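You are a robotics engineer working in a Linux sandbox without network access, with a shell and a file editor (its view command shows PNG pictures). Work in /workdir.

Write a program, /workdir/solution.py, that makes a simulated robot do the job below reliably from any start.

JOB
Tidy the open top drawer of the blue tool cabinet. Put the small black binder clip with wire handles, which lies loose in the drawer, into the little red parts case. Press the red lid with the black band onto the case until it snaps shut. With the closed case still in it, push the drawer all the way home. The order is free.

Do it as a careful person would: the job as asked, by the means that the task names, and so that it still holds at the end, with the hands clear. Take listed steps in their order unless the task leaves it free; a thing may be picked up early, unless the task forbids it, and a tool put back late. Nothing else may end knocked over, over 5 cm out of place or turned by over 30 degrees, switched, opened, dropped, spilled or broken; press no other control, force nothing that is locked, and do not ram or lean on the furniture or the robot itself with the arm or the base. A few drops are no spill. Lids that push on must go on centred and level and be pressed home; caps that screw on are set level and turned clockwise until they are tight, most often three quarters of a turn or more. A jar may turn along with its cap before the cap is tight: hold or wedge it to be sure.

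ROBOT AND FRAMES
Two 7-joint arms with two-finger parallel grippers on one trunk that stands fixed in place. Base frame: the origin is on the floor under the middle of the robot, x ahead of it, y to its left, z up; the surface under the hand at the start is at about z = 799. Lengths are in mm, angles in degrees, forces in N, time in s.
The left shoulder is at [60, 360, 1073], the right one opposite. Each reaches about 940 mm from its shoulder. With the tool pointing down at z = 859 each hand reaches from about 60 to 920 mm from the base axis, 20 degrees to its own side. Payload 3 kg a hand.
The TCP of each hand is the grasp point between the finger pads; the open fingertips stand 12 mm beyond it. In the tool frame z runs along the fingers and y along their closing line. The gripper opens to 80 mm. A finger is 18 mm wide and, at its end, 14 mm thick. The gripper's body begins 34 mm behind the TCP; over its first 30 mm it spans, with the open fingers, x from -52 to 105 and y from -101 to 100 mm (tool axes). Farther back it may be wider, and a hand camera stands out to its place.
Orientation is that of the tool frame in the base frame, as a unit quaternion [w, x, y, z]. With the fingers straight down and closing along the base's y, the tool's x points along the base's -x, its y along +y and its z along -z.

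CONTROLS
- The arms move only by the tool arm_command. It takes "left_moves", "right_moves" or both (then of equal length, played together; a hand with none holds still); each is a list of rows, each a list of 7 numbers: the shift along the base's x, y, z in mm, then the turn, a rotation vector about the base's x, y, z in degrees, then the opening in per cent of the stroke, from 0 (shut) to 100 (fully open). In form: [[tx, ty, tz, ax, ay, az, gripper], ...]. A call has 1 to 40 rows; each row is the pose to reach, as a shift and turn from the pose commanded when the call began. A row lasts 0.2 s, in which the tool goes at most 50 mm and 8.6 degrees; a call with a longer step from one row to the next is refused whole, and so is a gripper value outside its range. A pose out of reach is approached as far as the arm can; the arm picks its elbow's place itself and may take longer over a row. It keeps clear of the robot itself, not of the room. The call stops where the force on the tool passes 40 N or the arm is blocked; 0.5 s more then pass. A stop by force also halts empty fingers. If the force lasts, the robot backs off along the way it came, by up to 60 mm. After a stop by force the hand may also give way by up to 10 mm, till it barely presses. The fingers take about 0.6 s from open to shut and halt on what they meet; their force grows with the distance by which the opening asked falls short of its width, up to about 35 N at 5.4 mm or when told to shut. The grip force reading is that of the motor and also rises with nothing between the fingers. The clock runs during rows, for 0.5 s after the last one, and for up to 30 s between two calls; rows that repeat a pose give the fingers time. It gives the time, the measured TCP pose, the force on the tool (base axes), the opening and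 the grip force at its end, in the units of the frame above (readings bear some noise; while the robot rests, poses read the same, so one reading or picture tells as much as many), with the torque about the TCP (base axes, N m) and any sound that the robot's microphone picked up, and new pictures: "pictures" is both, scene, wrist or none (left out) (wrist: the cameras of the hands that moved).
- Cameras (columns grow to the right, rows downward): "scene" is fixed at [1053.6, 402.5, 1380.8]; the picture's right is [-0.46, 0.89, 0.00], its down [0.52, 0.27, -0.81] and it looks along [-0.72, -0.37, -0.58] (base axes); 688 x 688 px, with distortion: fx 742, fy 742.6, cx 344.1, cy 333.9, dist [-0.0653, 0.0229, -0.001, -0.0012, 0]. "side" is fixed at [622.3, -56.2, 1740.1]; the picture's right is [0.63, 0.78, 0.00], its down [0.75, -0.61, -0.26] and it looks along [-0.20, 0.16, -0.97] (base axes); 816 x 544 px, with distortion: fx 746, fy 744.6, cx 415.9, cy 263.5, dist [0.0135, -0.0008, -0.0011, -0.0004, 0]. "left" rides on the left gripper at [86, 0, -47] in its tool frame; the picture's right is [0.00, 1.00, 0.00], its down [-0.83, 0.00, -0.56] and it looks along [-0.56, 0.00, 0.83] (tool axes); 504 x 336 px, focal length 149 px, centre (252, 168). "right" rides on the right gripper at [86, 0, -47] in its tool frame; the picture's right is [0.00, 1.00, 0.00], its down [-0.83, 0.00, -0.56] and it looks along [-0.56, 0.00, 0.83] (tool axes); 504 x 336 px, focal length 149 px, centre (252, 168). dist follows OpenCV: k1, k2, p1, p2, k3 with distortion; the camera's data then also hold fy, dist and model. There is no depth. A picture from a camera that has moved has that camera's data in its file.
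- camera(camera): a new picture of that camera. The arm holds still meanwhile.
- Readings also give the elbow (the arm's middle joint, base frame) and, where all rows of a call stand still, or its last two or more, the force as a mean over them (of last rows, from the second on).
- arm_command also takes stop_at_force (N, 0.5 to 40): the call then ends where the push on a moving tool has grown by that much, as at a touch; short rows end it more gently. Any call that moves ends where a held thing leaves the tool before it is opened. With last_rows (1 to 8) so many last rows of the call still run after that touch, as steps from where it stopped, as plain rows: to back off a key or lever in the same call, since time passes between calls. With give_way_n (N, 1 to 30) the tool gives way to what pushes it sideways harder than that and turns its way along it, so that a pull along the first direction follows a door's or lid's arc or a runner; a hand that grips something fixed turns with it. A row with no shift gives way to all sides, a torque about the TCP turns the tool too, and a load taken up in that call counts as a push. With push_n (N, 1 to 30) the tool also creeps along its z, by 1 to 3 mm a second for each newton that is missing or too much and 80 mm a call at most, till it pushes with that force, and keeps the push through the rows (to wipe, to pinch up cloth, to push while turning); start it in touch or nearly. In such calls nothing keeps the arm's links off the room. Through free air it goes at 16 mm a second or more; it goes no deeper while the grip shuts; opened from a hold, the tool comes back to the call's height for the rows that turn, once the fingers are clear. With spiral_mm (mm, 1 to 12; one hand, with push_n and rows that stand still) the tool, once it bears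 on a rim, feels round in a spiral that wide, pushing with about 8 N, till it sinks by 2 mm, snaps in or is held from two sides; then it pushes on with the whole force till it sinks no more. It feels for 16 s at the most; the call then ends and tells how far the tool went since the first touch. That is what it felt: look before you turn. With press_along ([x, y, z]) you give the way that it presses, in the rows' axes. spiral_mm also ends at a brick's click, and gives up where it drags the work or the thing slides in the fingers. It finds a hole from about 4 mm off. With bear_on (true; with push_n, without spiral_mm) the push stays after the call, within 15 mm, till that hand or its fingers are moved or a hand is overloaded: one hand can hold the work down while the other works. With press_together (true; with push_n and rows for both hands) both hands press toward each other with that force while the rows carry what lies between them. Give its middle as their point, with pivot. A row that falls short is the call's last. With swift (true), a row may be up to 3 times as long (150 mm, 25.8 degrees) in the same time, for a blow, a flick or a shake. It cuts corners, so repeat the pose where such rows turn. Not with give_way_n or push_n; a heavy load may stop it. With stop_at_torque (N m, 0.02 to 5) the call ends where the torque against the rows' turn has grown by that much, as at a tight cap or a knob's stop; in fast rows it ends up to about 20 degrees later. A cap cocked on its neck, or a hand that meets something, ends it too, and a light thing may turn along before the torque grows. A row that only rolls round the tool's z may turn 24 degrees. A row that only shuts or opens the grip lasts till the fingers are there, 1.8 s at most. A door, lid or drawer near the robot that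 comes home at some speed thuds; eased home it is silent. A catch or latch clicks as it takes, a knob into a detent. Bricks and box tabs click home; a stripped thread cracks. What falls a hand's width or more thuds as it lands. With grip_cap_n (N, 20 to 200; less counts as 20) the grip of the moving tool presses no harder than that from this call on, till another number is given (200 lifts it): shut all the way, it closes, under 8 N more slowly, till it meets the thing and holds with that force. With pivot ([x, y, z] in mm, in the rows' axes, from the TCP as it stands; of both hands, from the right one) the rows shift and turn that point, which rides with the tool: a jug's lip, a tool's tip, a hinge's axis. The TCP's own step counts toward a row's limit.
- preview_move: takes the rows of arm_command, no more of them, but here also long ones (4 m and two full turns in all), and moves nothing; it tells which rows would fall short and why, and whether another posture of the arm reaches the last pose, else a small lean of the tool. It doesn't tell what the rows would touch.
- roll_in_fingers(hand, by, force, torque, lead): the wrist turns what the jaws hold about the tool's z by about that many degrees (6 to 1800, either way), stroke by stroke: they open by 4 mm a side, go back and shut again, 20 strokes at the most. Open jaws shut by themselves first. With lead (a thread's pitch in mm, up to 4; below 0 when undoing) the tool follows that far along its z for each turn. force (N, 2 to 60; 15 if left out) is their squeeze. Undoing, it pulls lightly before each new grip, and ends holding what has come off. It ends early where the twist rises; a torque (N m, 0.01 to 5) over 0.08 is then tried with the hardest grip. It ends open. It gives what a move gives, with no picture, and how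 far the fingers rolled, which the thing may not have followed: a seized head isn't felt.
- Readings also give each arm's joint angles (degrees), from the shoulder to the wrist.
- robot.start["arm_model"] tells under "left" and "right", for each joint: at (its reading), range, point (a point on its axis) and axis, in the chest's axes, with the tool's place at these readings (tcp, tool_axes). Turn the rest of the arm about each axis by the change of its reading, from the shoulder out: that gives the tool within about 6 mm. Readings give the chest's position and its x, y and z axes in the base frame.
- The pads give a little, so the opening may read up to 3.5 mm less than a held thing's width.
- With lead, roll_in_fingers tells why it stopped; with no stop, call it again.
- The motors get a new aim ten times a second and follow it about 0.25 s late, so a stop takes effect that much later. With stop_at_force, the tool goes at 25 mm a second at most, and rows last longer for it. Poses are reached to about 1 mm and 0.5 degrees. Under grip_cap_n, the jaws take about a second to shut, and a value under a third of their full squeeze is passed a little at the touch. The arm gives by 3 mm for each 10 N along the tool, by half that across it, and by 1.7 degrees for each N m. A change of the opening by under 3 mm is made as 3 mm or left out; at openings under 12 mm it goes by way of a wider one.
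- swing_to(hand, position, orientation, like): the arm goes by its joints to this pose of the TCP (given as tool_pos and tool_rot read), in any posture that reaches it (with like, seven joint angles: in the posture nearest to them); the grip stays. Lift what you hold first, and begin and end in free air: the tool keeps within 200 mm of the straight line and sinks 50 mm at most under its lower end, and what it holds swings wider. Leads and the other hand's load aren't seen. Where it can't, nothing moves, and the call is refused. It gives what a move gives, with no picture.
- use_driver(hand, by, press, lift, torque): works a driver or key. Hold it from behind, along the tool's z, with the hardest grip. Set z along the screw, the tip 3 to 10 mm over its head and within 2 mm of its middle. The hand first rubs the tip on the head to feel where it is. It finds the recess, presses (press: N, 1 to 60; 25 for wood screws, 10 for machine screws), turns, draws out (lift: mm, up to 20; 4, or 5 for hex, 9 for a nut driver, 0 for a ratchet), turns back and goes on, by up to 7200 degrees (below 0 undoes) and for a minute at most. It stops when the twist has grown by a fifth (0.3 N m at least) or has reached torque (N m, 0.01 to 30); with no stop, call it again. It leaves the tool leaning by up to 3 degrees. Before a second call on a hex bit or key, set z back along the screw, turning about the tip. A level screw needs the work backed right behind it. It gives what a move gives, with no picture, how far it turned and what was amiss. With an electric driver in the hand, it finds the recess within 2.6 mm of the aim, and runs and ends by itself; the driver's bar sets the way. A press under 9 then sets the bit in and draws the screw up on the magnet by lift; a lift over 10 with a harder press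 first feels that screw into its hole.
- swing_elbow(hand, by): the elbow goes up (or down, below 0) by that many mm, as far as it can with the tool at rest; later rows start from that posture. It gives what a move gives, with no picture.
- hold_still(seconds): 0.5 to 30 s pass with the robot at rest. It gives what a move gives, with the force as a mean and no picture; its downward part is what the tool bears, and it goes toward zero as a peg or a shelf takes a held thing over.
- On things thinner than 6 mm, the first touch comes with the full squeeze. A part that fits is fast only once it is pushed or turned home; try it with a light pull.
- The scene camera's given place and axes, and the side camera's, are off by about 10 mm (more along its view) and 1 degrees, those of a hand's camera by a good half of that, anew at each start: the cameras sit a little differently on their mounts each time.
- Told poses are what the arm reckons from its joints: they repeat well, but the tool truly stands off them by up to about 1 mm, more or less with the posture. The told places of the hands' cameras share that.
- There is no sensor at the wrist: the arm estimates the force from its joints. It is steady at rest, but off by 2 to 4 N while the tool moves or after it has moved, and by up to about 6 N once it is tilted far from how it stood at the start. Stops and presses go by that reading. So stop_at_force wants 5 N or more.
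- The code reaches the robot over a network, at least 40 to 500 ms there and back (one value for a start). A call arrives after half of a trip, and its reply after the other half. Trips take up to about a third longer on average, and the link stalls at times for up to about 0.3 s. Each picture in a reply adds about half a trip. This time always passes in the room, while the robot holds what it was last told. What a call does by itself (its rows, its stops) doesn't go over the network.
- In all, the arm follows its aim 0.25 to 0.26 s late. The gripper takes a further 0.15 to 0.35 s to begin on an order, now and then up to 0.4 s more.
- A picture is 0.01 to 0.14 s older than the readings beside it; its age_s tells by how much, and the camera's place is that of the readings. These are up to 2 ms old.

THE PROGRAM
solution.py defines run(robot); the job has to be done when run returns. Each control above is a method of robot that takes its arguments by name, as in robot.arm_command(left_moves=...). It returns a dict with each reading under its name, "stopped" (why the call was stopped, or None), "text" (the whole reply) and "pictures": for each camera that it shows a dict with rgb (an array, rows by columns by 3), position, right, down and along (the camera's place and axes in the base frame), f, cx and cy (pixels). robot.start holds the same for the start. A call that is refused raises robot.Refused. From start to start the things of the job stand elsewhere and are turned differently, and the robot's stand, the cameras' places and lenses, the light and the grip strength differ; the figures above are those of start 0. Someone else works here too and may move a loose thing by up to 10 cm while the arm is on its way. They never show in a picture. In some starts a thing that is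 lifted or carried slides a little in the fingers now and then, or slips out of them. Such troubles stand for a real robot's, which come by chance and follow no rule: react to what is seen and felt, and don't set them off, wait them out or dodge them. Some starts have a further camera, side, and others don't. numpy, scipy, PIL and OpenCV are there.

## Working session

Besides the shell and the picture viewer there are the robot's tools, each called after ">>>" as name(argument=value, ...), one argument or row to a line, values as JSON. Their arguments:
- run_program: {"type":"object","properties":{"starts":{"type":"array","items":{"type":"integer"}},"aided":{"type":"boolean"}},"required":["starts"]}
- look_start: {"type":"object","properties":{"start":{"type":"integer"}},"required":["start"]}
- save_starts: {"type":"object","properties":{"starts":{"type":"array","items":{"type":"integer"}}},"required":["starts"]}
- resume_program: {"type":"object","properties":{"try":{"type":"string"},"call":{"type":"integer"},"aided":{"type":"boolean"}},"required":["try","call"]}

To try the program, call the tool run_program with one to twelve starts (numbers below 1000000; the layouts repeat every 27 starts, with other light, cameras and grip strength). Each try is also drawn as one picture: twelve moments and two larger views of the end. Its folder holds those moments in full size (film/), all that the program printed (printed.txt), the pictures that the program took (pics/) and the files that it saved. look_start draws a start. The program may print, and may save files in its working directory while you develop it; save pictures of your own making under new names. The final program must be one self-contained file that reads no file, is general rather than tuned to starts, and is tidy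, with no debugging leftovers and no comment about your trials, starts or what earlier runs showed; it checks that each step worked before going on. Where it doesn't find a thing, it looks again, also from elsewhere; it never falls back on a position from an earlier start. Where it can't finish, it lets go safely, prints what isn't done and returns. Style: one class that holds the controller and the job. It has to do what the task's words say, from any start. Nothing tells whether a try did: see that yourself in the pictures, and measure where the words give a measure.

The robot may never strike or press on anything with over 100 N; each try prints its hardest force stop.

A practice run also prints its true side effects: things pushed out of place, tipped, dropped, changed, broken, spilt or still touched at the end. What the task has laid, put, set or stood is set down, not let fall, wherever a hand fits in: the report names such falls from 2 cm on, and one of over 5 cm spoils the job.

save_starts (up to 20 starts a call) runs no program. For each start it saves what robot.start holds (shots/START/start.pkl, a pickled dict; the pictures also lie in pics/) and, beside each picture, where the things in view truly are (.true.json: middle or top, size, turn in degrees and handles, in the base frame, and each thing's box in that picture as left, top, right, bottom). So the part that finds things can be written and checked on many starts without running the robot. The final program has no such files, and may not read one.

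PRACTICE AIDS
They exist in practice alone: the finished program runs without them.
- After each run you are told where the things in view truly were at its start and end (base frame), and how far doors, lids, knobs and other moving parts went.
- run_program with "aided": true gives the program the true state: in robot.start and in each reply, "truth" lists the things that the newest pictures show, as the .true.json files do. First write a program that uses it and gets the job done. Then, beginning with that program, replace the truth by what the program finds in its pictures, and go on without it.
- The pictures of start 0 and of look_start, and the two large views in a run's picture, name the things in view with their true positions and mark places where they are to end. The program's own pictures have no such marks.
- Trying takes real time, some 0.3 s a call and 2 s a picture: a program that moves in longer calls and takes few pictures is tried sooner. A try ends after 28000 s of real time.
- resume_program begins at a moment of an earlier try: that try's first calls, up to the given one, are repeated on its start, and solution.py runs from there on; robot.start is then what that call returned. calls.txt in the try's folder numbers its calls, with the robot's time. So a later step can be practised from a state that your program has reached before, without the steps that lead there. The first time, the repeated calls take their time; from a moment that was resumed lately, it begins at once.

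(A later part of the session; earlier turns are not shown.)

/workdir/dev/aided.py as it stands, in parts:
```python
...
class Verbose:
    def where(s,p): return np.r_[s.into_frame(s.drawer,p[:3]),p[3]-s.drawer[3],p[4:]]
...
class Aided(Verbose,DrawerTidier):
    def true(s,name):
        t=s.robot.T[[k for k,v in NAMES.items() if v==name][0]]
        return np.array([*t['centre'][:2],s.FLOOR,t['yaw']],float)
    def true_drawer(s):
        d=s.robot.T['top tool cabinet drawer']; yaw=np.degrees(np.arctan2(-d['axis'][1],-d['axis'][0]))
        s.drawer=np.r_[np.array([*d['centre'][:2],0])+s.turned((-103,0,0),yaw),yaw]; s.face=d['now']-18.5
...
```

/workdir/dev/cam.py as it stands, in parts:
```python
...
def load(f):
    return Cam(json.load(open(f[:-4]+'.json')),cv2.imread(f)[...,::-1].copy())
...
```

```bash
cd /workdir && cat dev/part_2_see.py dev/part_3_job.py
```

```text
    # ------------------------------------------------------------------ looking

    def visit(self, hand, v, z, yaw, pitch):
        """Bring a hand's camera as near to a wished view over the drawer as it can come."""
        options = [SimpleNamespace(pose=np.r_[self.from_frame(self.drawer, (self.face / 2 + du, v + dv, z)),
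                                              self.drawer[3] + yaw + turn, pitch + nod, 0],
                                   opening=self.STROKE, cost=(abs(du) + abs(dv)) / 4 + abs(turn) / 2 + abs(nod) / 2)
                   for du, dv, turn, nod in product((0, -40), (0, -60, 60, -120, 120), (0, -30, 30, -60, 60), (0, -15))]
        plan = self.best(options, hands=(hand,), tries=12)
        if plan is not None:
            self.approach(plan)
        return plan is not None

    def tour(self, hand):
        side = 1 if hand == "left" else -1
        wishes = ((130, 1010, 0, 20), (200, 930, side * 80, 15), (40, 930, side * 60, 10),
                  (110, 930, -side * 80, 15), (0, 990, -side * 50, 0))
        return [self.look(hand) for v, *rest in wishes if self.visit(hand, side * v, *rest)]

    # ------------------------------------------------------------------ ways to take hold

    def tip_pose(self, point, yaw, pitch):
        """Pose whose pads flank the point, with the lowest corner of the fingertips at its height."""
        sin, cos = np.sin(np.radians(pitch)), np.cos(np.radians(pitch))
        back = self.turned((6 * sin, 0, self.TIP * cos + self.FINGER_HALF_WIDTH * abs(sin)), yaw)
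        return np.r_[point + back, yaw, pitch, 0]

    @staticmethod
    def lean_cost(pitch):
        return 0.5 * pitch if pitch > 0 else -0.8 * pitch

    def grips(self, name, place):
        """Options for gripping a thing, with the width that the jaws should then read."""
        if name == "clip":
            spots = [((0, self.CLIP_BODY_Y, 3), 90 + skew, 32, 58, abs(skew)) for skew in (0, -15, 15)]
            pitches = (0, 10, 20, 30, -10, -20)
        elif name == "lid":
            spots = [((0, 0, 3), 0, 52, opening, cost) for opening, cost in ((76, 0), (66, 10))]
            pitches = (0, 10, 20, -10)
        else:
            spots = [((x, 0, 22), 0, 50, 70, abs(x) / 3) for x in (0, -25, 25)]
            spots += [((x, 0, 27), 90, 3, 22, 15) for x in (-43.5, 43.5)]
            spots += [((x, y, 27), 0, 3, 20, 25) for x in (0, -22, 22) for y in (-23.5, 23.5)]
            pitches = (0, 15, 30, 42, -15, -25)
        return [SimpleNamespace(pose=self.tip_pose(self.from_frame(place, spot), place[3] + yaw + flip, pitch),
                                opening=opening, width=width, cost=cost + self.lean_cost(pitch))
                for (spot, yaw, width, opening, cost), flip, pitch in product(spots, (0, 180), pitches)]

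    def load_balls(self, name, place, pose):
        """Balls in the tool frame that outline a thing at its place, held with this pose."""
        low, high = self.outline(name)
        points = np.array(list(product(*map(np.linspace, low, high, (5, 4, 2)))))
        return np.c_[(self.from_frame(place, points) - pose[:3]) @ self.tool_axes(pose), np.zeros(len(points))]

    def carried(self, pose, place, to):
        """The pose that takes a thing, held with the given pose, from its place to another."""
        return np.r_[self.from_frame(to, self.into_frame(place, pose[:3])), pose[3] + to[3] - place[3], pose[4:]]

    def deliveries(self, name, grip, place, case):
        """Options for bringing the clip or the lid, held as in grip, to the mouth of the case."""
        rim = self.SIZE["case"][2]
        if name == "lid":
            poses = [(self.carried(grip.pose, place, case + [0, 0, rim, flip]), 0) for flip in (0, 180)]
        else:
            ahead = np.sign(self.into_frame(grip.pose[:4], place[:3])[0])
            spot = np.array([ahead * self.CLIP_BODY_Y, 0, rim + 2])
            poses = [(self.tip_pose(self.from_frame(case + [0, 0, 0, flip], spot), case[3] + flip,
                                    grip.pose[4] + nod), abs(nod))
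                     for flip in (0, 180) for nod in (0, -12, 12)]
        return [SimpleNamespace(pose=pose, opening=grip.width + 12, cost=cost) for pose, cost in poses]

    def plan_delivery(self, name, grip, place):
        return self.best(self.deliveries(name, grip, place, self.things["case"]), touch=("case",),
                         hands=(grip.hand,), load=self.load_balls(name, place, grip.pose), rise=28)

    def plan_grips(self, name):
        return self.plans(self.grips(name, self.things[name]), touch=(name, "floor"), rise=65)

    def plan_transfer(self, name):
        """A grip on the clip or the lid from which it can also be brought to the case."""
        place = self.things[name]
        for grip in islice(self.plan_grips(name), 10):
            if self.plan_delivery(name, grip, place):
                return grip
        return None

    # ------------------------------------------------------------------ handling

    def close_in(self, name, plan):
        """Come down over a thing in two stages, looking at it. Gives the pose for where it lies now."""
        planned = self.things[name]
        self.approach(plan)
        pose = plan.pose
        for share in (1.0, 0.45):
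            self.travel(plan.hand, [pose + share * (plan.hover - plan.pose)])
            place = self.confirm(name, plan.hand)
            place[3] = planned[3] + self.wrap(place[3] - planned[3], 360 if name == "clip" else 180)
            pose = self.carried(plan.pose, planned, place)
            room = self.hand_room(pose, plan.opening, (name, "floor"))[0]
            if abs(place - planned).max() > 12 or room < self.MARGIN - 2:
                self.travel(plan.hand, [plan.hover])
                raise RuntimeError(f"the {name} does not lie where it was expected")
        self.set_grip(plan.hand, plan.opening)
        return pose

    def pick_up(self, name, grip, lift):
        """Grip a thing and lift it. Gives the place that it was taken from."""
        hand = grip.hand
        way = grip.hover - grip.pose
        grip.pose = self.close_in(name, grip)
        self.move(hand, grip.pose, stop_at_force=8)
        self.set_grip(hand, 0)
        if not -4 < self.gap(hand) - grip.width < 3 or self.gap(hand) < 0.7:
            self.set_grip(hand, grip.opening)
            self.move(hand, grip.pose + way, 15)
            raise RuntimeError(f"the {name} was not gripped properly")
        place = self.things.pop(name)
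        self.arms[hand].load = self.load_balls(name, place, grip.pose)
        self.move(hand, grip.pose + way * lift / way[2], 12)
        self.check_load(name, grip)
        return place

    def check_load(self, name, grip):
        if abs(self.gap(grip.hand) - grip.width) > 4 or self.gap(grip.hand) < 0.7:
            raise RuntimeError(f"the {name} has slipped out of the fingers")

    def let_go(self, hand, opening, way):
        self.set_grip(hand, opening)
        self.arms[hand].load = None
        self.move(hand, self.arms[hand].pose + way, 15)

    def put_back(self, name, grip, place):
        """Set a held thing down where it was taken from."""
        option = SimpleNamespace(pose=grip.pose, opening=grip.width, cost=0)
        plan = self.best([option], touch=("floor",), hands=(grip.hand,), load=self.arms[grip.hand].load, rise=40)
        if plan is not None:
            self.approach(plan)
            self.slide(grip.hand, plan.pose, stop_at_force=6)
            self.let_go(grip.hand, grip.opening, plan.hover - plan.pose)
            self.things[name] = place

    def bring_to_case(self, name, grip, place):
        """Carry the held thing to just over the case, following the case if it is moved."""
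        for _ in range(3):
            planned = self.things["case"]
            plan = self.plan_delivery(name, grip, place)
            if plan is None:
                break
            self.approach(plan)
            self.check_load(name, grip)
            case = self.confirm("case", grip.hand)
            case[3] = planned[3] + self.wrap(case[3] - planned[3], 180)
            if abs(case - planned).max() < 5:
                plan.pose, plan.hover = (self.carried(pose, planned, case) for pose in (plan.pose, plan.hover))
                return plan
        raise RuntimeError(f"the case cannot be reached with the {name} in hand")

    def room_for(self, name, places):
        """For each of a thing's possible places, its distance from the walls and the other things."""
        low, high = self.outline(name)
        points = np.array(list(product(np.linspace(low[0], high[0], 5), np.linspace(low[1], high[1], 4), [6])))
        points = self.from_frame(np.asarray(places)[:, None], points)
        boxes = [box for key, box in self.obstacles().items() if key not in (name, "floor")]
        return self.room_around(np.dstack([points, np.zeros(points.shape[:2])]), boxes)

    def drag_out(self, name, attempt):
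        """Draw the clip or the lid toward free floor with a fingertip on top of it."""
        place = self.things[name]
        u, v, _ = self.into_frame(self.drawer, place[:3])
        case_v = self.into_frame(self.drawer, self.things["case"][:3])[1]
        goal = self.from_frame(self.drawer, (self.face / 2, np.clip(case_v, -150, 150), 0))
        shifts = [self.turned((length, 0, 0), self.drawer[3] + bearing)
                  for length in (50, 80, 110) for bearing in range(0, 360, 20)]
        now = min(self.room_for(name, [place])[0], 4)

        def merit(shift):
            rooms = self.room_for(name, [place + np.r_[share * shift, 0] for share in np.linspace(0.1, 1, 10)])
            to_u, to_v, _ = self.into_frame(self.drawer, place[:3] + shift)
            cramped = max(abs(to_u - self.face / 2) - 35, 0) + max(abs(to_v) - 180, 0) + max(35 - rooms[-1], 0)
            return (cramped + 0.25 * np.linalg.norm((place[:3] + shift - goal)[:2])
                    + 0.2 * np.linalg.norm(shift) + 20 * max(now - rooms.min(), 0))

        if name == "clip":
            spots = [((0, 14, 6), 0), ((0, -12, 11), 12), ((-10, -14, 12), 24), ((10, -14, 12), 24),
                     ((-12, -21, 16), 40), ((12, -21, 16), 40)]
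        else:
            spots = [((0, 0, 13), 0), ((0, -16, 13), 10), ((0, 16, 13), 10), ((-30, 0, 11), 20), ((30, 0, 11), 20)]
        for shift in sorted(shifts, key=merit)[attempt % 2:6:2]:
            options = []
            for (spot, cost), yaw, pitch, (side, roll) in product(
                    spots, range(0, 360, 15), (0, 15, 30, 45, -15),
                    ((0, 0), (0, -12), (0, 12), (-1, 0), (1, 0), (-1, -5), (1, 5))):
                if not side * roll or spot[2] > 10:
                    options.append(self.fingertip_option(
                        self.from_frame(place, spot), self.drawer[3] + yaw, pitch, roll, side, cost, shift))
            plan = self.best(options, touch=(name, "floor"), rise=65)
            if plan is not None:
                break
        else:
            raise RuntimeError(f"no fingertip reaches the {name}")
        pose = self.close_in(name, plan)
        self.move(plan.hand, self.raised(pose, 12), stop_at_force=8)
        if not self.slide(plan.hand, self.raised(pose, -4), 3, stop_at_force=5):
            end = self.arms[plan.hand].pose + np.r_[shift + [0, 0, -1], 0, 0, 0]
            self.slide(plan.hand, end, 6)
        self.move(plan.hand, self.raised(self.arms[plan.hand].pose, 25), 15)
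        self.things[name] = place + np.r_[0.8 * shift, 0]
        self.find(name)

    def fingertip_option(self, point, yaw, pitch, roll, side, cost, shift):
        """Option with the shut fingertips, or one open finger's tip, on the point."""
        pose = np.r_[point, yaw, pitch, roll]
        reach = side * (self.STROKE + self.FINGER_THICKNESS) / 2
        edge = self.FINGER_THICKNESS * np.sign(-roll) * (0.5 if side else 1)
        pose[:3] -= self.tool_axes(pose) @ (-self.FINGER_HALF_WIDTH * np.sign(pitch), reach + edge, self.TIP)
        return SimpleNamespace(pose=pose, opening=self.STROKE * abs(side), onward=[np.r_[shift, 0, 0, 0]],
                               cost=cost + 0.6 * self.lean_cost(pitch) + abs(roll) + 12 * abs(side))

    def shift_case(self):
        """Set the case down at the nearest place where the hand has room to put the lid on."""
        start = self.things["case"]
        places = np.array([start + np.r_[self.turned((du, dv, 0), self.drawer[3]), turn] for du, dv, turn in product(
            range(-165, 166, 15), range(-300, 301, 15), (0, -14, 14, -27, 27, -50, 50))])
        local = self.into_frame(self.drawer, places[:, :3])
        far, turn = np.linalg.norm(places[:, :2] - start[:2], axis=1), abs(places[:, 3] - start[3])
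        cost = far + turn + 60 * (far > 46) + 40 * (turn > 30)
        inside = (abs(local[:, 0] - self.face / 2) < 100) & (abs(local[:, 1]) < 220) & (cost > 0)
        places = places[inside][np.argsort(cost[inside])]
        places = places[self.room_for("case", places) > 22]
        grips = list(islice(self.plan_grips("case"), 4))
        lid_hands = {grip.hand for grip in islice(self.plan_grips("lid"), 6)} or self.HANDS
        tried = []
        for place in places if grips else ():
            if any(abs(place - other).max() < 25 for other in tried) or not self.suits_lid(place, lid_hands):
                continue
            tried.append(place)
            for grip in grips:
                if self.plan_set_down(grip, start, place):
                    start = self.pick_up("case", grip, 25)
                    plan = self.plan_set_down(grip, start, place) or self.plan_set_down(grip, start, start)
                    if plan is None:
                        raise RuntimeError("no way to set the case down")
                    self.approach(plan)
                    self.check_load("case", grip)
                    self.slide(grip.hand, plan.pose, stop_at_force=6)
                    self.let_go(grip.hand, grip.opening, (plan.hover - plan.pose) * 2)
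                    self.things["case"] = place
                    self.find("case")
                    return
            if len(tried) > 10:
                break
        raise RuntimeError("no way to move the case to a place with more room")

    def suits_lid(self, case, hands):
        """Whether one of the hands would have ample room and reach over the case at this place."""
        top = self.from_frame(case, (0, 0, self.SIZE["case"][2] + 3))
        poses = np.array([self.tip_pose(top, case[3] + flip, pitch) for flip in (0, 180) for pitch in (0, 10)])
        roomy = poses[self.hand_room(poses, 66, boxes=self.furniture()) > 13]
        return any(self.aimed(hand, pose)[1] < 12 for hand in hands for pose in roomy)

    def plan_set_down(self, grip, start, place):
        option = SimpleNamespace(pose=self.carried(grip.pose, start, place), opening=grip.opening, cost=0)
        standing = self.things.pop("case", None)
        plan = self.best([option], touch=("floor",), hands=(grip.hand,),
                         load=self.load_balls("case", start, grip.pose), rise=25)
        if standing is not None:
            self.things["case"] = standing
        return plan

    # ------------------------------------------------------------------ the job

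    def prepare_case(self, attempt):
        """See to it that the lid can be taken and brought to the case. Gives that grip, if it can."""
        grip = self.plan_transfer("lid")
        if grip is None:
            if next(self.plan_grips("lid"), None) is None:
                self.drag_out("lid", attempt)
            else:
                self.shift_case()
        return grip

    def stow_clip(self, attempt):
        if self.prepare_case(attempt) is None:
            return
        grip = self.plan_transfer("clip")
        if grip is None:
            self.drag_out("clip", attempt)
            return
        place = self.pick_up("clip", grip, 65)
        self.held = ("clip", grip, place)
        plan = self.bring_to_case("clip", grip, place)
        self.move(grip.hand, plan.hover, 15)
        self.slide(grip.hand, plan.pose, stop_at_force=6)
        if self.measured(grip.hand)[2] - plan.pose[2] > 5:
            self.move(grip.hand, plan.hover, 15)
            raise RuntimeError("the clip does not go into the case")
        self.let_go(grip.hand, plan.opening, (plan.hover - plan.pose) * 1.5)
        self.done["clip"] = self.clip_is_stowed()

    def fit_lid(self, attempt):
        grip = self.prepare_case(attempt)
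        if grip is None:
            return
        hand = grip.hand
        place = self.pick_up("lid", grip, 65)
        self.held = ("lid", grip, place)
        for nudge in ((0, 0), (0, 0), (2, 0), (-2, 0), (0, 2), (0, -2)):
            plan = self.bring_to_case("lid", grip, place)
            seat = self.seat_pose(plan, grip, place) + np.r_[self.turned((*nudge, 0), plan.pose[3]), 0, 0, 0]
            if self.press_on(hand, seat):
                self.let_go(hand, plan.opening, (plan.hover - plan.pose) * 1.5)
                self.done["lid"] = self.lid_is_on()
                return
            self.move(hand, plan.hover, 10)
        raise RuntimeError("the lid does not snap on")

    def press_on(self, hand, seat):
        """Lower the lid onto its seat and press harder step by step. Tells whether it snapped."""
        arm = self.arms[hand]
        near = self.raised(seat, 5)
        self.move(hand, near, stop_at_force=8)
        self.slide(hand, arm.pose + near - self.measured(hand))
        self.sounds.clear()
        self.slide(hand, self.raised(arm.pose, -14), 2, stop_at_force=5)
        touch = self.measured(hand)
        for _ in range(10):
            drift = np.r_[(self.measured(hand) - touch)[:2], 0, 0, 0, 0]
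            pressing = self.slide(hand, self.raised(arm.pose - drift, -3), 1.5, rest=2)
            print("   press", self.reading[hand + "_contact_force"], self.measured(hand) - touch, self.sounds)
            if self.heard("snap") or not pressing:
                break
        self.slide(hand, self.raised(self.measured(hand), 0.5), 5)
        return self.heard("snap")

    def shut_drawer(self):
        """Push the drawer home by its handle, the hand leaning back from the oven."""
        front = self.DRAWER["handle"][0][0]
        travel = self.face - self.DRAWER["panel"][0][0]
        cabinet = {name: box for name, box in self.furniture().items() if name in self.CABINET}
        options = [SimpleNamespace(pose=np.r_[self.from_frame(self.drawer, (front - 32, v, 921)),
                                              self.drawer[3] + yaw, pitch, 0],
                                   opening=0, cost=abs(v) / 10 + abs(pitch + 22) + abs(self.wrap(yaw, 180)))
                   for v in (0, -80, 80, -160, 160) for yaw, sign in ((0, -1), (-180, 1))
                   for pitch in (sign * 22, sign * 15, sign * 32)]
        stroke = np.r_[self.turned((1, 0, 0), self.drawer[3]), 0, 0, 0]
        for plan in self.plans(options, rise=50):
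            path = self.between([plan.pose, plan.pose + stroke * (travel + 22)])
            track = self.follow(plan.hand, self.joints(plan.hand),
                                np.vstack([self.between([self.arms[plan.hand].pose, *plan.stops, plan.pose]), path]))
            if (track is not None and self.hand_room(path, 0, boxes=cabinet).min() > self.MARGIN
                    and self.arm_room(plan.hand, track[-len(path):], cabinet).min() > self.ARM_MARGIN):
                break
        else:
            raise RuntimeError("no hand can push the drawer home")
        hand = plan.hand
        self.approach(plan)
        self.move(hand, plan.pose, 15)
        lead = (self.finger_balls(0, 1)[:, :3] @ self.tool_axes(plan.pose).T @ stroke[:3]).max() + 2
        home = plan.pose + stroke * (travel + 32 - lead)
        self.sounds.clear()
        self.slide(hand, plan.pose + stroke * 40, 5)
        self.slide(hand, home - stroke * 45, 12)
        self.slide(hand, home - stroke * 8, 4)
        self.slide(hand, home + stroke * 5, 2, stop_at_force=10)
        short = (home - self.measured(hand)) @ stroke
        print("   shut", short, self.sounds)
        self.move(hand, self.arms[hand].pose - stroke * 60, 15)
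        self.drawer[:3] += stroke[:3] * (travel - max(short, 0))
        self.face -= travel - max(short, 0)
        self.things.clear()
        self.done["drawer"] = short < 4

    def recover(self):
        """After a setback: put down what is held, draw the hands back and forget what may have moved."""
        for hand, arm in self.arms.items():
            if arm.load is not None and self.gap(hand) > 0.7:
                self.put_back(*self.held)
            arm.load = None
        for name in ("case", "lid", "clip"):
            self.find(name)

    def run(self):
        self.survey()
        for attempt in range(14):
            try:
                if not self.done["clip"]:
                    self.stow_clip(attempt)
                elif not self.done["lid"]:
                    self.fit_lid(attempt)
                elif not self.done["drawer"]:
                    self.shut_drawer()
            except RuntimeError as setback:
                print("setback:", setback)
                self.recover()
        for hand in self.HANDS:
            self.park(hand)
        print(self.done)


def run(robot):
    DrawerTidier(robot).run()
```

```bash
cd /workdir && cat dev/aided.py dev/cam.py mont.py t2.py build.py 2>/dev/null; ls
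```

```text
import sys,pickle,time,traceback
from core import *
np.set_printoptions(precision=1,suppress=True,linewidth=160)
NAMES={'binder clip':'clip','red fuse case':'case','fuse case lid':'lid'}
class Rec:
    """records all replies"""
    def __init__(s,robot):
        s.r=robot; s.start=robot.start; s.Refused=robot.Refused; s.T={}; s.log=[]; s.rec('start',{},robot.start)
    def rec(s,n,k,r):
        for t in r.get('truth') or []: s.T[t['name']]=t
        s.log.append((n,k,r,dict(s.T)))
        for l in r['text'].split('\n'):
            if 'leant' in l or l.startswith('heard'): print('   [%d] !!'%(len(s.log)-1),l)
        if r.get('stopped') and 'as was asked' not in r['stopped']: print('   [%d] !!'%(len(s.log)-1),r['stopped'][:130])
        return r
    def __getattr__(s,n): return lambda **k: s.rec(n,k,getattr(s.r,n)(**k))
class Verbose:
    def where(s,p): return np.r_[s.into_frame(s.drawer,p[:3]),p[3]-s.drawer[3],p[4:]]
    def say(s,*a): print('[%d t=%.0f]'%(len(s.robot.log)-1,s.reading['time']),*a)
    def pick_up(s,name,grip,*a):
        s.say('pick',name,grip.hand,s.where(grip.pose),'w',grip.width); return super().pick_up(name,grip,*a)
    def close_in(s,name,plan):
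        if hasattr(plan,'onward'): s.say('drag',name,s.where(s.things[name]),plan.hand,s.where(plan.pose),'open',plan.opening,'by',s.turned(plan.onward[0][:3],-s.drawer[3]))
        return super().close_in(name,plan)
    def bring_to_case(s,*a):
        p=super().bring_to_case(*a); s.say('over case',s.where(s.things['case']),s.where(p.pose)); return p
    def shut_drawer(s):
        s.say('shut'); return super().shut_drawer()
class Aided(Verbose,DrawerTidier):
    def true(s,name):
        t=s.robot.T[[k for k,v in NAMES.items() if v==name][0]]
        return np.array([*t['centre'][:2],s.FLOOR,t['yaw']],float)
    def true_drawer(s):
        d=s.robot.T['top tool cabinet drawer']; yaw=np.degrees(np.arctan2(-d['axis'][1],-d['axis'][0]))
        s.drawer=np.r_[np.array([*d['centre'][:2],0])+s.turned((-103,0,0),yaw),yaw]; s.face=d['now']-18.5
    def look(s,cam):
        s.robot.camera(camera=cam)
    def survey(s):
        s.true_drawer(); s.things={n:s.true(n) for n in('clip','case','lid')}
        s.say('start',{n:s.where(p) for n,p in s.things.items()})
        s.park('right'); s.say('views',len(s.tour('left'))); s.park('left')
        for c in ('scene','side'):
            if c in s.robot.start['pictures']: s.look(c)
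        s.say('views',len(s.tour('right')))
        s.things={n:s.true(n) for n in('clip','case','lid')}
    def confirm(s,name,hand):
        s.look(hand); s.true_drawer(); s.things[name]=s.true(name); return s.things[name]
    def find(s,name):
        if name=='clip' and s.done['clip']: return
        s.true_drawer(); s.things[name]=s.true(name); s.say('found',name,s.where(s.things[name]))
    def active(s): return [h for h in s.HANDS if not s.arms[h].parked][0]
    def clip_is_stowed(s):
        s.look(s.active()); t=s.robot.T['binder clip']; s.say('clip',t['foot_top_z'],s.into_frame(s.true('case'),s.true('clip')[:3]))
        ok=np.linalg.norm((s.true('clip')-s.true('case'))[:2])<25 and t['foot_top_z'][1]<835
        if not ok: s.find('clip')
        return ok
    def lid_is_on(s):
        s.look(s.active()); t=s.robot.T['fuse case lid']; s.say('lid',t['foot_top_z'],s.true('lid')-s.true('case')); return True
    def seat_pose(s,plan,grip,place):
        t=s.robot.T['fuse case lid']; off=np.array([*t['centre'][:2],t['foot_top_z'][0]])-s.measured(grip.hand)[:3]
        s.say('in hand',s.turned(off,-plan.pose[3]),t['tilt'])
        return np.r_[s.things['case'][:3]+[0,0,40]-off,plan.pose[3:]]
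def go(robot,cls):
    rec=Rec(robot); t0=time.process_time()
    try: cls(rec).run()
    except Exception: traceback.print_exc(file=sys.stdout)
    print('cpu %.0f s'%(time.process_time()-t0))
    pickle.dump(rec.log,open('log.pkl','wb'))
import numpy as np, json, glob, cv2
from scipy.spatial.transform import Rotation as Rot
class Cam:
    def __init__(s,j,rgb=None):
        s.j=j; s.rgb=rgb; s.p0=np.array(j['position'],float); R=np.array([j['right'],j['down'],j['along']],float).T
        U,_,V=np.linalg.svd(R); s.R0=U@V; s.p=s.p0.copy(); s.R=s.R0.copy()
        s.f=np.array([j['f'],j.get('fy',j['f'])]); s.c=np.array([j['cx'],j['cy']],float)-.5; s.d=np.array(j.get('dist',np.zeros(5)),float)
    def fix(s,x):
        s.p=s.p0+s.R0@x[:3]; s.R=s.R0@Rot.from_rotvec(np.radians(x[3:6])).as_matrix(); return s
    def proj(s,P):
        q=(np.asarray(P,float)-s.p)@s.R; x=q[...,0]/q[...,2]; y=q[...,1]/q[...,2]; r=x*x+y*y
        k1,k2,p1,p2,k3=s.d; k=1+r*(k1+r*(k2+r*k3))
        return np.stack([x*k+2*p1*x*y+p2*(r+2*x*x),y*k+p1*(r+2*y*y)+2*p2*x*y],-1)*s.f+s.c
    def depth(s,P): return (np.asarray(P,float)-s.p)@s.R[:,2]
    def ray(s,uv):
        uv=np.asarray(uv,float); K=np.array([[s.f[0],0,s.c[0]],[0,s.f[1],s.c[1]],[0,0,1]])
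        n=cv2.undistortPoints(uv.reshape(-1,1,2),K,s.d).reshape(uv.shape)
        return np.concatenate([n,np.ones(n.shape[:-1]+(1,))],-1)@s.R.T
    def onz(s,uv,z):
        r=s.ray(uv); return s.p+r*((z-s.p[2])/r[...,2:])
def load(f):
    return Cam(json.load(open(f[:-4]+'.json')),cv2.imread(f)[...,::-1].copy())
def dots(c):
    g=c.rgb.min(2).astype(np.float32); bg=cv2.medianBlur(c.rgb.min(2),31).astype(np.float32)
    m=((g-bg>22)&(bg<110)).astype(np.uint8); n,l,st,ce=cv2.connectedComponentsWithStats(m)
    out=[]
    for i in range(1,n):
        x,y,w,h,a=st[i]
        if a<3 or a>500 or a<.55*w*h or max(w,h)>2.5*min(w,h) or x<2 or y<2 or x+w>g.shape[1]-3 or y+h>g.shape[0]-3: continue
        d=np.clip((g-bg)[y-2:y+h+2,x-2:x+w+2]-6,0,None); Y,X=np.mgrid[y-2:y+h+2,x-2:x+w+2]
        out.append([(d*X).sum()/d.sum(),(d*Y).sum()/d.sum()])
    return np.array(out).reshape(-1,2)
import sys,pickle,numpy as np,cv2
def mont(ims,cols,w=None):
    if w: ims=[cv2.resize(i,(w,int(i.shape[0]*w/i.shape[1])),interpolation=cv2.INTER_AREA if w<i.shape[1] else cv2.INTER_CUBIC) for i in ims]
    H=max(i.shape[0] for i in ims);W=max(i.shape[1] for i in ims)
    R=(len(ims)+cols-1)//cols
    o=np.zeros((R*H,cols*W,3),np.uint8)
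    for k,i in enumerate(ims):
        o[k//cols*H:k//cols*H+i.shape[0],k%cols*W:k%cols*W+i.shape[1]]=i
    return o
def lab(i,t):
    i=np.ascontiguousarray(i).copy(); cv2.putText(i,str(t),(5,22),0,0.7,(255,255,0),2); return i
def save(n,i): cv2.imwrite(n,i[...,::-1])
if __name__=='__main__':
  for cam,w in(('scene',400),('side',400),('left',400),('right',400)):
    ims=[lab(pickle.load(open(f'shots/{s}/start.pkl','rb'))['pictures'][cam]['rgb'],s) for s in range(20)]
    print(cam,set(i.shape for i in ims))
    save(f'viz/m_{cam}.png',mont(ims,5,w))
from mont import *
import glob,sys
fs=sorted(glob.glob(sys.argv[1]))
cols=int(sys.argv[2]) if len(sys.argv)>2 else 4
w=int(sys.argv[3]) if len(sys.argv)>3 else None
ims=[lab((255*(cv2.imread(f)[...,::-1]/255.)**0.7).astype(np.uint8),f.split('/')[-1][:-4]) for f in fs]
save('viz/a.png',mont(ims,cols,w))
import glob
open('/workdir/dev/core.py','w').write(''.join(open(f).read() for f in sorted(glob.glob('/workdir/dev/part_*.py'))))
build.py
dev
he3.npy
mont.py
pics
runs
shots
solution.py
start0
summ.py
t1.py
t2.py
t3.py
t4.py
t5.py
t6.py
viz
```

```bash
cd /workdir && cat runs/008_start0/printed.txt | cut -c1-200 | head -60; echo ------; cat runs/008_start7/printed.txt | cut -c1-200| head -70; ls runs/008_start7/pics | grep png | tr '\n' ' '
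```

```text
[0 t=0] start {'clip': array([  33. ,   61.5,  799. , -121. ]), 'case': array([ 237.4,  155.6,  799. , -125. ]), 'lid': array([ 131.3, -149.9,  799. ,   90. ])}
[11 t=19] views 5
[14 t=23] views 0
[14 t=23] pick case left [212.4 119.9 838.  -35.    0.    0. ] w 3
[26 t=54] found case [ 207.7  155.6  799.  -125. ]
[26 t=54] drag clip [  33.    61.5  799.  -121. ] left [  63.7   10.8  818.9 -150.   -15.     0. ] open 80.0 by [103.4  37.6   0. ]
[35 t=73] found clip [  33.    61.5  799.  -121. ]
[35 t=73] drag clip [  33.    61.5  799.  -121. ] left [  63.7   10.8  818.9 -150.   -15.     0. ] open 80.0 by [110.   0.   0.]
[43 t=88] found clip [  34.4   61.5  799.  -120. ]
[43 t=88] drag clip [  34.4   61.5  799.  -120. ] left [  65.2   11.   818.9 -150.   -15.     0. ] open 80.0 by [75.2 27.4  0. ]
[51 t=101] found clip [  34.4   61.5  799.  -120. ]
[51 t=101] drag clip [  34.4   61.5  799.  -120. ] left [  65.2   11.   818.9 -150.   -15.     0. ] open 80.0 by [110.   0.   0.]
[59 t=116] found clip [  34.4   61.5  799.  -120. ]
[59 t=116] drag clip [  34.4   61.5  799.  -120. ] left [  65.2   11.   818.9 -150.   -15.     0. ] open 80.0 by [75.2 27.4  0. ]
[67 t=129] found clip [  35.1   62.2  799.  -120. ]
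[67 t=129] drag clip [  35.1   62.2  799.  -120. ] left [  65.9   11.7  818.9 -150.   -15.     0. ] open 80.0 by [110.   0.   0.]
[75 t=143] found clip [  35.1   62.2  799.  -120. ]
[75 t=143] drag clip [  35.1   62.2  799.  -120. ] left [  65.9   11.7  818.9 -150.   -15.     0. ] open 80.0 by [75.2 27.4  0. ]
[83 t=157] found clip [  36.5   62.2  799.  -120. ]
[83 t=157] drag clip [  36.5   62.2  799.  -120. ] left [  67.3   11.7  818.9 -150.   -15.     0. ] open 80.0 by [75.2 27.4  0. ]
[91 t=170] found clip [  36.5   62.2  799.  -120. ]
[91 t=170] drag clip [  36.5   62.2  799.  -120. ] left [  67.3   11.7  818.9 -150.   -15.     0. ] open 80.0 by [110.   0.   0.]
[99 t=184] found clip [  37.2   62.9  799.  -120. ]
[99 t=184] drag clip [  37.2   62.9  799.  -120. ] left [  68.    12.4  818.9 -150.   -15.     0. ] open 80.0 by [75.2 27.4  0. ]
[107 t=198] found clip [  37.9   63.6  799.  -120. ]
[107 t=198] drag clip [  37.9   63.6  799.  -120. ] left [ 82.   22.1 819.9  45.   30.    0. ] open 80.0 by [80.  0.  0.]
[116 t=216] found clip [  37.9   63.6  799.  -120. ]
[116 t=216] drag clip [  37.9   63.6  799.  -120. ] left [ 72.   15.  819.9  30.   30.    0. ] open 80.0 by [75.2 27.4  0. ]
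[124 t=228] found clip [  37.9   63.6  799.  -120. ]
[124 t=228] drag clip [  37.9   63.6  799.  -120. ] left [ 82.   22.1 819.9  45.   30.    0. ] open 80.0 by [80.  0.  0.]
[132 t=241] found clip [  39.4   63.6  799.  -120. ]
{'clip': False, 'lid': False, 'drawer': False}
cpu 32 s
------
[0 t=0] start {'clip': array([ 33. , 260.9, 799. ,  44. ]), 'case': array([235.9, 215. , 799. ,  60. ]), 'lid': array([ 132. , -149.2,  799. ,   90. ])}
[12 t=29] views 5
[26 t=60] views 5
[26 t=60] pick case left [214.2 177.3 838.  -30.    0.    0. ] w 3
[39 t=89] found case [206.9 214.3 799.   60. ]
[39 t=89] drag clip [ 33.  260.9 799.   44. ] left [ 41.1 190.5 829.8   0.   45.    0. ] open 80.0 by [ 55.  -95.3   0. ]
   [46] !! the left wrist leant on something, up to 10 N
   [47] !! the left wrist leant on something, up to 16 N
   [47] !! stopped in row 2 (left hand): the arm was blocked; the commanded pose is now the measured one
setback: the left hand was stopped: stopped in row 2 (left hand): the arm was blocked; the commanded pose is now the measured one
[47 t=105] found case [206.9 214.3 799.   60. ]
[47 t=105] found lid [ 132.  -149.2  799.    90. ]
[47 t=105] found clip [ 80.4 219.2 799.   46. ]
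[47 t=105] pick clip left [ 94.1 206.  815.4 -44.   10.    0. ] w 32
setback: the clip was not gripped properly
[55 t=119] found case [206.9 214.3 799.   60. ]
[55 t=119] found lid [ 132.  -149.2  799.    90. ]
[55 t=119] found clip [ 80.4 219.2 799.   46. ]
[55 t=119] pick clip left [ 94.1 206.  815.4 -44.   10.    0. ] w 32
setback: the clip was not gripped properly
[62 t=129] found case [206.9 214.3 799.   60. ]
[62 t=129] found lid [ 132.  -149.2  799.    90. ]
[62 t=129] found clip [ 80.4 219.2 799.   46. ]
[62 t=129] pick clip left [ 94.1 206.  815.4 -44.   10.    0. ] w 32
setback: the clip was not gripped properly
[69 t=140] found case [206.9 214.3 799.   60. ]
[69 t=140] found lid [ 132.  -149.2  799.    90. ]
[69 t=140] found clip [ 80.4 219.2 799.   46. ]
[69 t=140] pick clip left [ 94.1 206.  815.4 -44.   10.    0. ] w 32
setback: the clip was not gripped properly
[76 t=151] found case [206.9 214.3 799.   60. ]
[76 t=151] found lid [ 132.  -149.2  799.    90. ]
[76 t=151] found clip [ 80.4 219.2 799.   46. ]
[76 t=151] pick clip left [ 94.1 206.  815.4 -44.   10.    0. ] w 32
setback: the clip was not gripped properly
[83 t=162] found case [206.9 214.3 799.   60. ]
[83 t=162] found lid [ 132.  -149.2  799.    90. ]
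[83 t=162] found clip [ 80.4 219.2 799.   46. ]
[83 t=162] pick clip left [ 94.1 206.  815.4 -44.   10.    0. ] w 32
setback: the clip was not gripped properly
[90 t=173] found case [206.9 214.3 799.   60. ]
[90 t=173] found lid [ 132.  -149.2  799.    90. ]
[90 t=173] found clip [ 80.4 219.2 799.   46. ]
[90 t=173] pick clip left [ 94.1 206.  815.4 -44.   10.    0. ] w 32
setback: the clip was not gripped properly
[97 t=184] found case [206.9 214.3 799.   60. ]
[97 t=184] found lid [ 132.  -149.2  799.    90. ]
[97 t=184] found clip [ 80.4 219.2 799.   46. ]
[97 t=184] pick clip left [ 94.1 206.  815.4 -44.   10.    0. ] w 32
setback: the clip was not gripped properly
[104 t=194] found case [206.9 214.3 799.   60. ]
[104 t=194] found lid [ 132.  -149.2  799.    90. ]
[104 t=194] found clip [ 80.4 219.2 799.   46. ]
[104 t=194] pick clip left [ 94.1 206.  815.4 -44.   10.    0. ] w 32
setback: the clip was not gripped properly
[111 t=205] found case [206.9 214.3 799.   60. ]
[111 t=205] found lid [ 132.  -149.2  799.    90. ]
[111 t=205] found clip [ 80.4 219.2 799.   46. ]
[111 t=205] pick clip left [ 94.1 206.  815.4 -44.   10.    0. ] w 32
setback: the clip was not gripped properly
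[118 t=216] found case [206.9 214.3 799.   60. ]
[118 t=216] found lid [ 132.  -149.2  799.    90. ]
[118 t=216] found clip [ 80.4 219.2 799.   46. ]
[118 t=216] pick clip left [ 94.1 206.  815.4 -44.   10.    0. ] w 32
setback: the clip was not gripped properly
[125 t=227] found case [206.9 214.3 799.   60. ]
[125 t=227] found lid [ 132.  -149.2  799.    90. ]
[125 t=227] found clip [ 80.4 219.2 799.   46. ]
[125 t=227] pick clip left [ 94.1 206.  815.4 -44.   10.    0. ] w 32
setback: the clip was not gripped properly
000_left.png 000_right.png 000_scene.png 000_side.png 004_left.png 008_left.png 011_left.png 014_left.png 016_left.png 020_scene.png 021_side.png 024_right.png 026_right.png 029_right.png 032_right.png 034_right.png 040_left.png 042_left.png 054_left.png 056_left.png 064_left.png 066_left.png 073_left.png 075_left.png 081_left.png 083_left.png 089_left.png 092_left.png 098_left.png 100_left.png 106_left.png 108_left.png 114_left.png 116_left.png 122_left.png 124_left.png 130_left.png 132_left.png 138_left.png 140_left.png 146_left.png 148_left.png 154_left.png 156_left.png 
```

```bash
cd /workdir && cat > t7.py <<'E'
import pickle,sys,numpy as np
sys.path.insert(0,'dev')
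np.set_printoptions(precision=1,suppress=True,linewidth=200)
run,a,b=sys.argv[1],int(sys.argv[2]),int(sys.argv[3]); h=sys.argv[4] if len(sys.argv)>4 else 'left'
name=sys.argv[5] if len(sys.argv)>5 else 'binder clip'
L=pickle.load(open(f'runs/{run}/log.pkl','rb'))
for i in range(a,min(b+1,len(L))):
    n,k,r,T=L[i]; t=T.get(name,{})
    kk={x:(y if not x.endswith('moves') else (len(y),np.round(y[-1],1).tolist())) for x,y in k.items()}
    print(i,n,kk,'\n    ->',np.array(r[h+'_tool_pos']),'F',np.array(r[h+'_contact_force']),'w',r[h+'_grip_width'],(r.get('stopped') or '')[:50],'|',t.get('centre'),t.get('yaw'),t.get('tilt'),t.get('foot_top_z'))
E
python3 t7.py 008_start0 27 36; echo; python3 t7.py 008_start7 44 56
```

```text
27 arm_command {'left_moves': (17, [-96.0, -58.3, -3.0, -0.0, -0.0, -115.0, 100.0])} 
    -> [576.3  75.3 884.7] F [-0.2  0.3  0.3] w 79.6  | [525.0, 198.0, 807.0] -166.0 0 [799.0, 816.0]
28 arm_command {'left_moves': (7, [-65.1, 65.1, -1.1, 3.9, 14.5, 0.0, 100.0])} 
    -> [510.9 140.6 883.8] F [-0.7 -0.1  2. ] w 79.6  | [525.0, 198.0, 807.0] -166.0 0 [799.0, 816.0]

44 arm_command {'left_moves': (1, [0.0, 0.0, -17.2, 0.0, 0.0, 0.0, 100.0]), 'stop_at_force': 8} 
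    -> [423.9  55.7 841.8] F [-0.9  0.7  2. ] w 80.1  | [368.0, 100.0, 807.0] 89.0 0 [799.0, 816.0]
45 arm_command {'left_moves': (6, [0.0, 0.0, -16.0, 0.0, 0.0, 0.0, 100.0]), 'stop_at_force': 5} 
    -> [423.4  55.5 827.7] F [-0.3  0.6  2.1] w 80.1 stopped in row 6 (left hand): the force on the too | [371.0, 101.0, 807.0] 92.0 0 [799.0, 815.0]
46 arm_command {'left_moves': (19, [106.3, -28.5, -1.0, 0.0, 0.0, 0.0, 100.0])} 
    -> [528.8  25.7 826.7] F [-1.1  1.3  2.1] w 80.1  | [431.0, 104.0, 824.0] 91.0 97 [797.0, 851.0]
47 arm_command {'left_moves': (2, [0.0, 0.0, 25.0, 0.0, 0.0, 0.0, 100.0])} 
    -> [527.7  26.3 828.3] F [-0.3  0.9  1.4] w 80.1 stopped in row 2 (left hand): the arm was blocked; | [431.0, 104.0, 824.0] 91.0 97 [797.0, 851.0]
48 arm_command {'left_moves': (9, [-77.7, 78.0, 52.1, 13.7, -33.4, -42.2, 72.5])} 
    -> [449.6 104.4 880.6] F [0.6 0.5 0.5] w 58.0  | [431.0, 104.0, 824.0] 91.0 97 [797.0, 851.0]Traceback (most recent call last):
  File "/workdir/t7.py", line 10, in <module>
    print(i,n,kk,'\n    ->',np.array(r[h+'_tool_pos']),'F',np.array(r[h+'_contact_force']),'w',r[h+'_grip_width'],(r.get('stopped') or '')[:50],'|',t.get('centre'),t.get('yaw'),t.get('tilt'),t.get('foot_top_z'))
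                                     ~^^^^^^^^^^^^^^^
KeyError: 'left_tool_pos'
Traceback (most recent call last):
  File "/workdir/t7.py", line 10, in <module>
    print(i,n,kk,'\n    ->',np.array(r[h+'_tool_pos']),'F',np.array(r[h+'_contact_force']),'w',r[h+'_grip_width'],(r.get('stopped') or '')[:50],'|',t.get('centre'),t.get('yaw'),t.get('tilt'),t.get('foot_top_z'))
                                     ~^^^^^^^^^^^^^^^
KeyError: 'left_tool_pos'
```

```bash
cd /workdir && sed -i "s/^    n,k,r,T=L\[i\]; t=T.get(name,{})/    n,k,r,T=L[i]; t=T.get(name,{})\n    if n=='camera': print(i,'camera',k,t.get('centre'),t.get('yaw'),t.get('tilt')); continue/" t7.py && python3 t7.py 008_start0 29 36; python3 t2.py 'runs/008_start7/pics/0[56][04-6]_left.png' 2 
```

```text
29 camera {'camera': 'left'} [525.0, 198.0, 807.0] -166.0 0
30 arm_command {'left_moves': (3, [0.0, 0.0, -35.8, -0.0, 0.0, 0.0, 100.0])} 
    -> [510.4 139.5 847.8] F [-1.4 -0.3  2.7] w 79.6  | [525.0, 198.0, 807.0] -166.0 0 [799.0, 816.0]
31 camera {'camera': 'left'} [525.0, 198.0, 807.0] -166.0 0
32 arm_command {'left_moves': (1, [0.0, 0.0, -17.2, 0.0, 0.0, 0.0, 100.0]), 'stop_at_force': 8} 
    -> [511.1 140.1 831. ] F [-1.4 -0.4  0.1] w 79.6  | [525.0, 198.0, 807.0] -166.0 0 [799.0, 816.0]
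33 arm_command {'left_moves': (6, [0.0, 0.0, -16.0, 0.0, 0.0, 0.0, 100.0]), 'stop_at_force': 5} 
    -> [511.7 140.3 819.2] F [-1.5 -1.3  2. ] w 79.6 stopped in row 6 (left hand): the force on the too | [525.0, 198.0, 807.0] -166.0 0 [799.0, 815.0]
34 arm_command {'left_moves': (19, [99.7, -46.5, -1.0, 0.0, 0.0, 0.0, 100.0])} 
    -> [610.6  94.  818. ] F [-2.7  0.   1.1] w 79.6  | [525.0, 198.0, 807.0] -166.0 0 [799.0, 816.0]
35 arm_command {'left_moves': (2, [0.0, 0.0, 25.0, 0.0, 0.0, 0.0, 100.0])} 
    -> [610.4  93.9 843.2] F [-0.5  0.  -0.1] w 79.6  | [525.0, 198.0, 807.0] -166.0 0 [799.0, 816.0]
36 arm_command {'left_moves': (8, [-100.6, 46.7, 40.7, 0.0, 0.2, 0.2, 100.0])} 
    -> [510.4 141.  883.1] F [-1.5  0.7  0.9] w 79.6  | [525.0, 198.0, 807.0] -166.0 0 [799.0, 816.0]
```

View /workdir/viz/a.png

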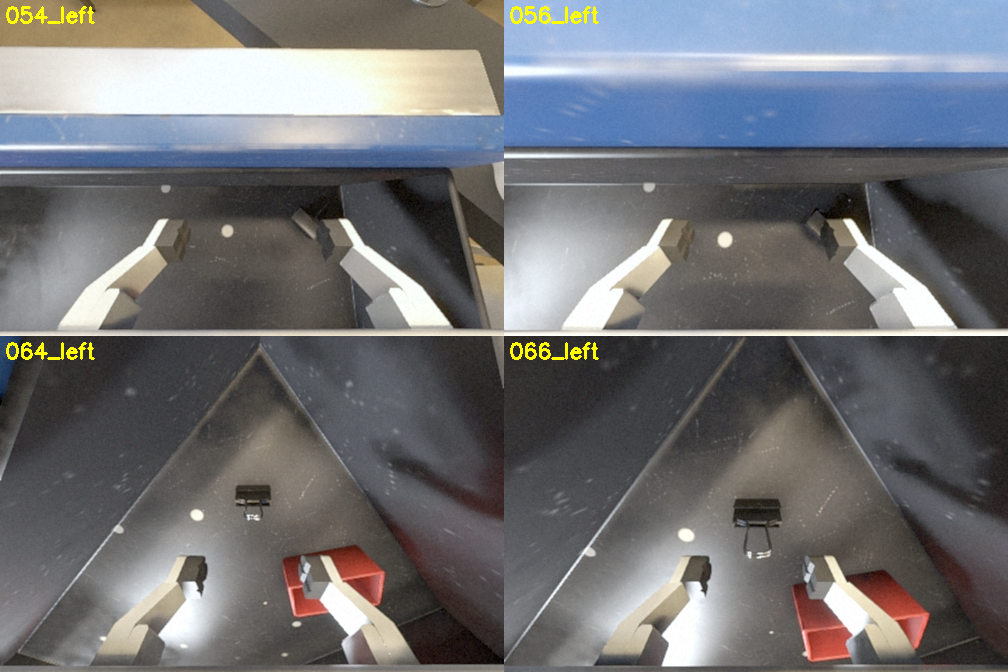

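```bash
cd /workdir && cat > t8.py <<'E'
import json,sys,numpy as np,pickle,glob
sys.path.insert(0,'dev')
from aided import *
class R: pass
for s in range(20):
    r=R(); r.start=pickle.load(open(f'shots/{s}/start.pkl','rb')); T={}
    for f in glob.glob(f'shots/{s}/pics/*.true.json'):
        j=json.load(open(f)); j=j if isinstance(j,list) else j.get('things',j)
        for t in j: T[t['name']]=t
    r.T=T; r.log=[0]; c=Aided(r); c.true_drawer()
    try: c.things={n:c.true(n) for n in('clip','case','lid')}
    except KeyError as e: print(s,'missing',e); 
    w=lambda n:c.where(c.things[n])[[0,1,3]] if n in c.things else None
    print(s,c.drawer[[0,1,3]],'clip',w('clip'),'case',w('case'))
E
python3 t8.py; python3 - <<'E'
import json
print(open('/workdir/shots/0/pics/000_side.true.json').read()[:2500])
E
```

```text
0 [458.2 177.8 -45. ] clip [  33.    61.5 -121. ] case [ 237.4  155.6 -125. ]
1 [458.2 107.8 -45. ] clip [ 81.1 156.3 177. ] case [ 216.8 -105.4  -93. ]
2 [ 348. -100.   -0.] clip [100.  62. -40.] case [257. 155. 124.]
3 [398.  50.  -0.] clip [ 53.   5. -51.] case [131.  36.  90.]
4 [298.  50.  -0.] clip [ 69. 116.  21.] case [ 238. -124.  -10.]
5 [398.  50.  -0.] clip [  39.  127. -160.] case [ 245. -213. -108.]
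6 [458.2 -36.8  45. ] clip [ 188.6   -2.1 -178. ] case [ 97.3  79.2 -10. ]
7 [ 529.2 -107.8   45. ] clip [ 33.  260.9  44. ] case [235.9 215.   60. ]
8 [ 448. -100.   -0.] clip [209. 165. 111.] case [ 100.  242. -147.]
9 [458.2 177.8 -45. ] clip [243.  121.6 215. ] case [ 66.2 226.3 -39. ]
10 [298. -50.  -0.] clip [ 265.  186. -147.] case [ 219.  -12. -129.]
11 [529.2 107.8 -45. ] clip [194.2 197.3 173. ] case [162.4  59.4  -3. ]
12 [493.2 142.8 -45. ] clip [50.7 41.   2. ] case [182.9  44.5  30. ]
13 [448.   0.  -0.] clip [  94.  114. -177.] case [254. 125.   5.]
14 [529.2 107.8 -45. ] clip [230.3 159.8 -24. ] case [151.8  48.8  55. ]
15 [423.2 142.8 -45. ] clip [227.5 247.5 -55. ] case [ 62.  -35.4 133. ]
16 [529.2 107.8 -45. ] clip [ 76.1 -46.7 114. ] case [259.3  -7.8   1. ]
17 [529.2 107.8 -45. ] clip [ 79.7 -27.6 202. ] case [260.  -35.4  73. ]
18 [298. -50.  -0.] clip [ 217.  -28. -172.] case [167. 180. -31.]
19 [493.2  71.8 -45. ] clip [ 29.5 -59.4 176. ] case [201.3  87.  167. ]
{"time_s": 0.0, "things": [{"name": "binder clip", "centre": [525.0, 198.0, 807.0], "size": [32.0, 53.0, 17.0], "yaw": -166.0, "tilt": 0, "foot_top_z": [799.0, 816.0], "box": [494, 246, 530, 287]}, {"name": "red fuse case", "centre": [736.0, 120.0, 819.0], "size": [90.0, 50.0, 40.0], "yaw": -170.0, "tilt": 0, "foot_top_z": [799.0, 839.0], "box": [532, 397, 620, 478]}, {"name": "top tool cabinet drawer", "centre": [531.0, 105.0, 841.0], "handles": [[423.0, 214.0, 912.0]], "moves": "slides", "axis": [-0.71, 0.71, 0.0], "now": 330.0, "shut_open": [0.0, 375.0], "box": [176, 143, 747, 515]}, {"name": "lab oven heat dial", "centre": [558.0, -148.0, 1032.0], "handles": [[559.0, -149.0, 1032.0]], "moves": "turns", "axis": [0.71, -0.71, 0.0], "pivot": [566.0, -156.0, 1032.0], "now": 0.0, "shut_open":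 [0.0, 270.0], "box": [260, 445, 300, 470]}, {"name": "lab oven door", "centre": [681.0, -49.0, 1315.0], "handles": [[491.0, -145.0, 1315.0]], "moves": "turns", "axis": [0.0, 0.0, -1.0], "pivot": [851.0, 122.0, 1250.0], "now": 0.0, "shut_open": [0.0, 110.0], "box": [-12, 320, 843, 547]}, {"name": "fuse case lid", "centre": [445.0, -21.0, 806.0], "size": [92.0, 52.0, 14.0], "yaw": 45.0, "tilt": 0, "foot_top_z": [799.0, 812.0], "box": [298, 303, 375, 351]}]}
```

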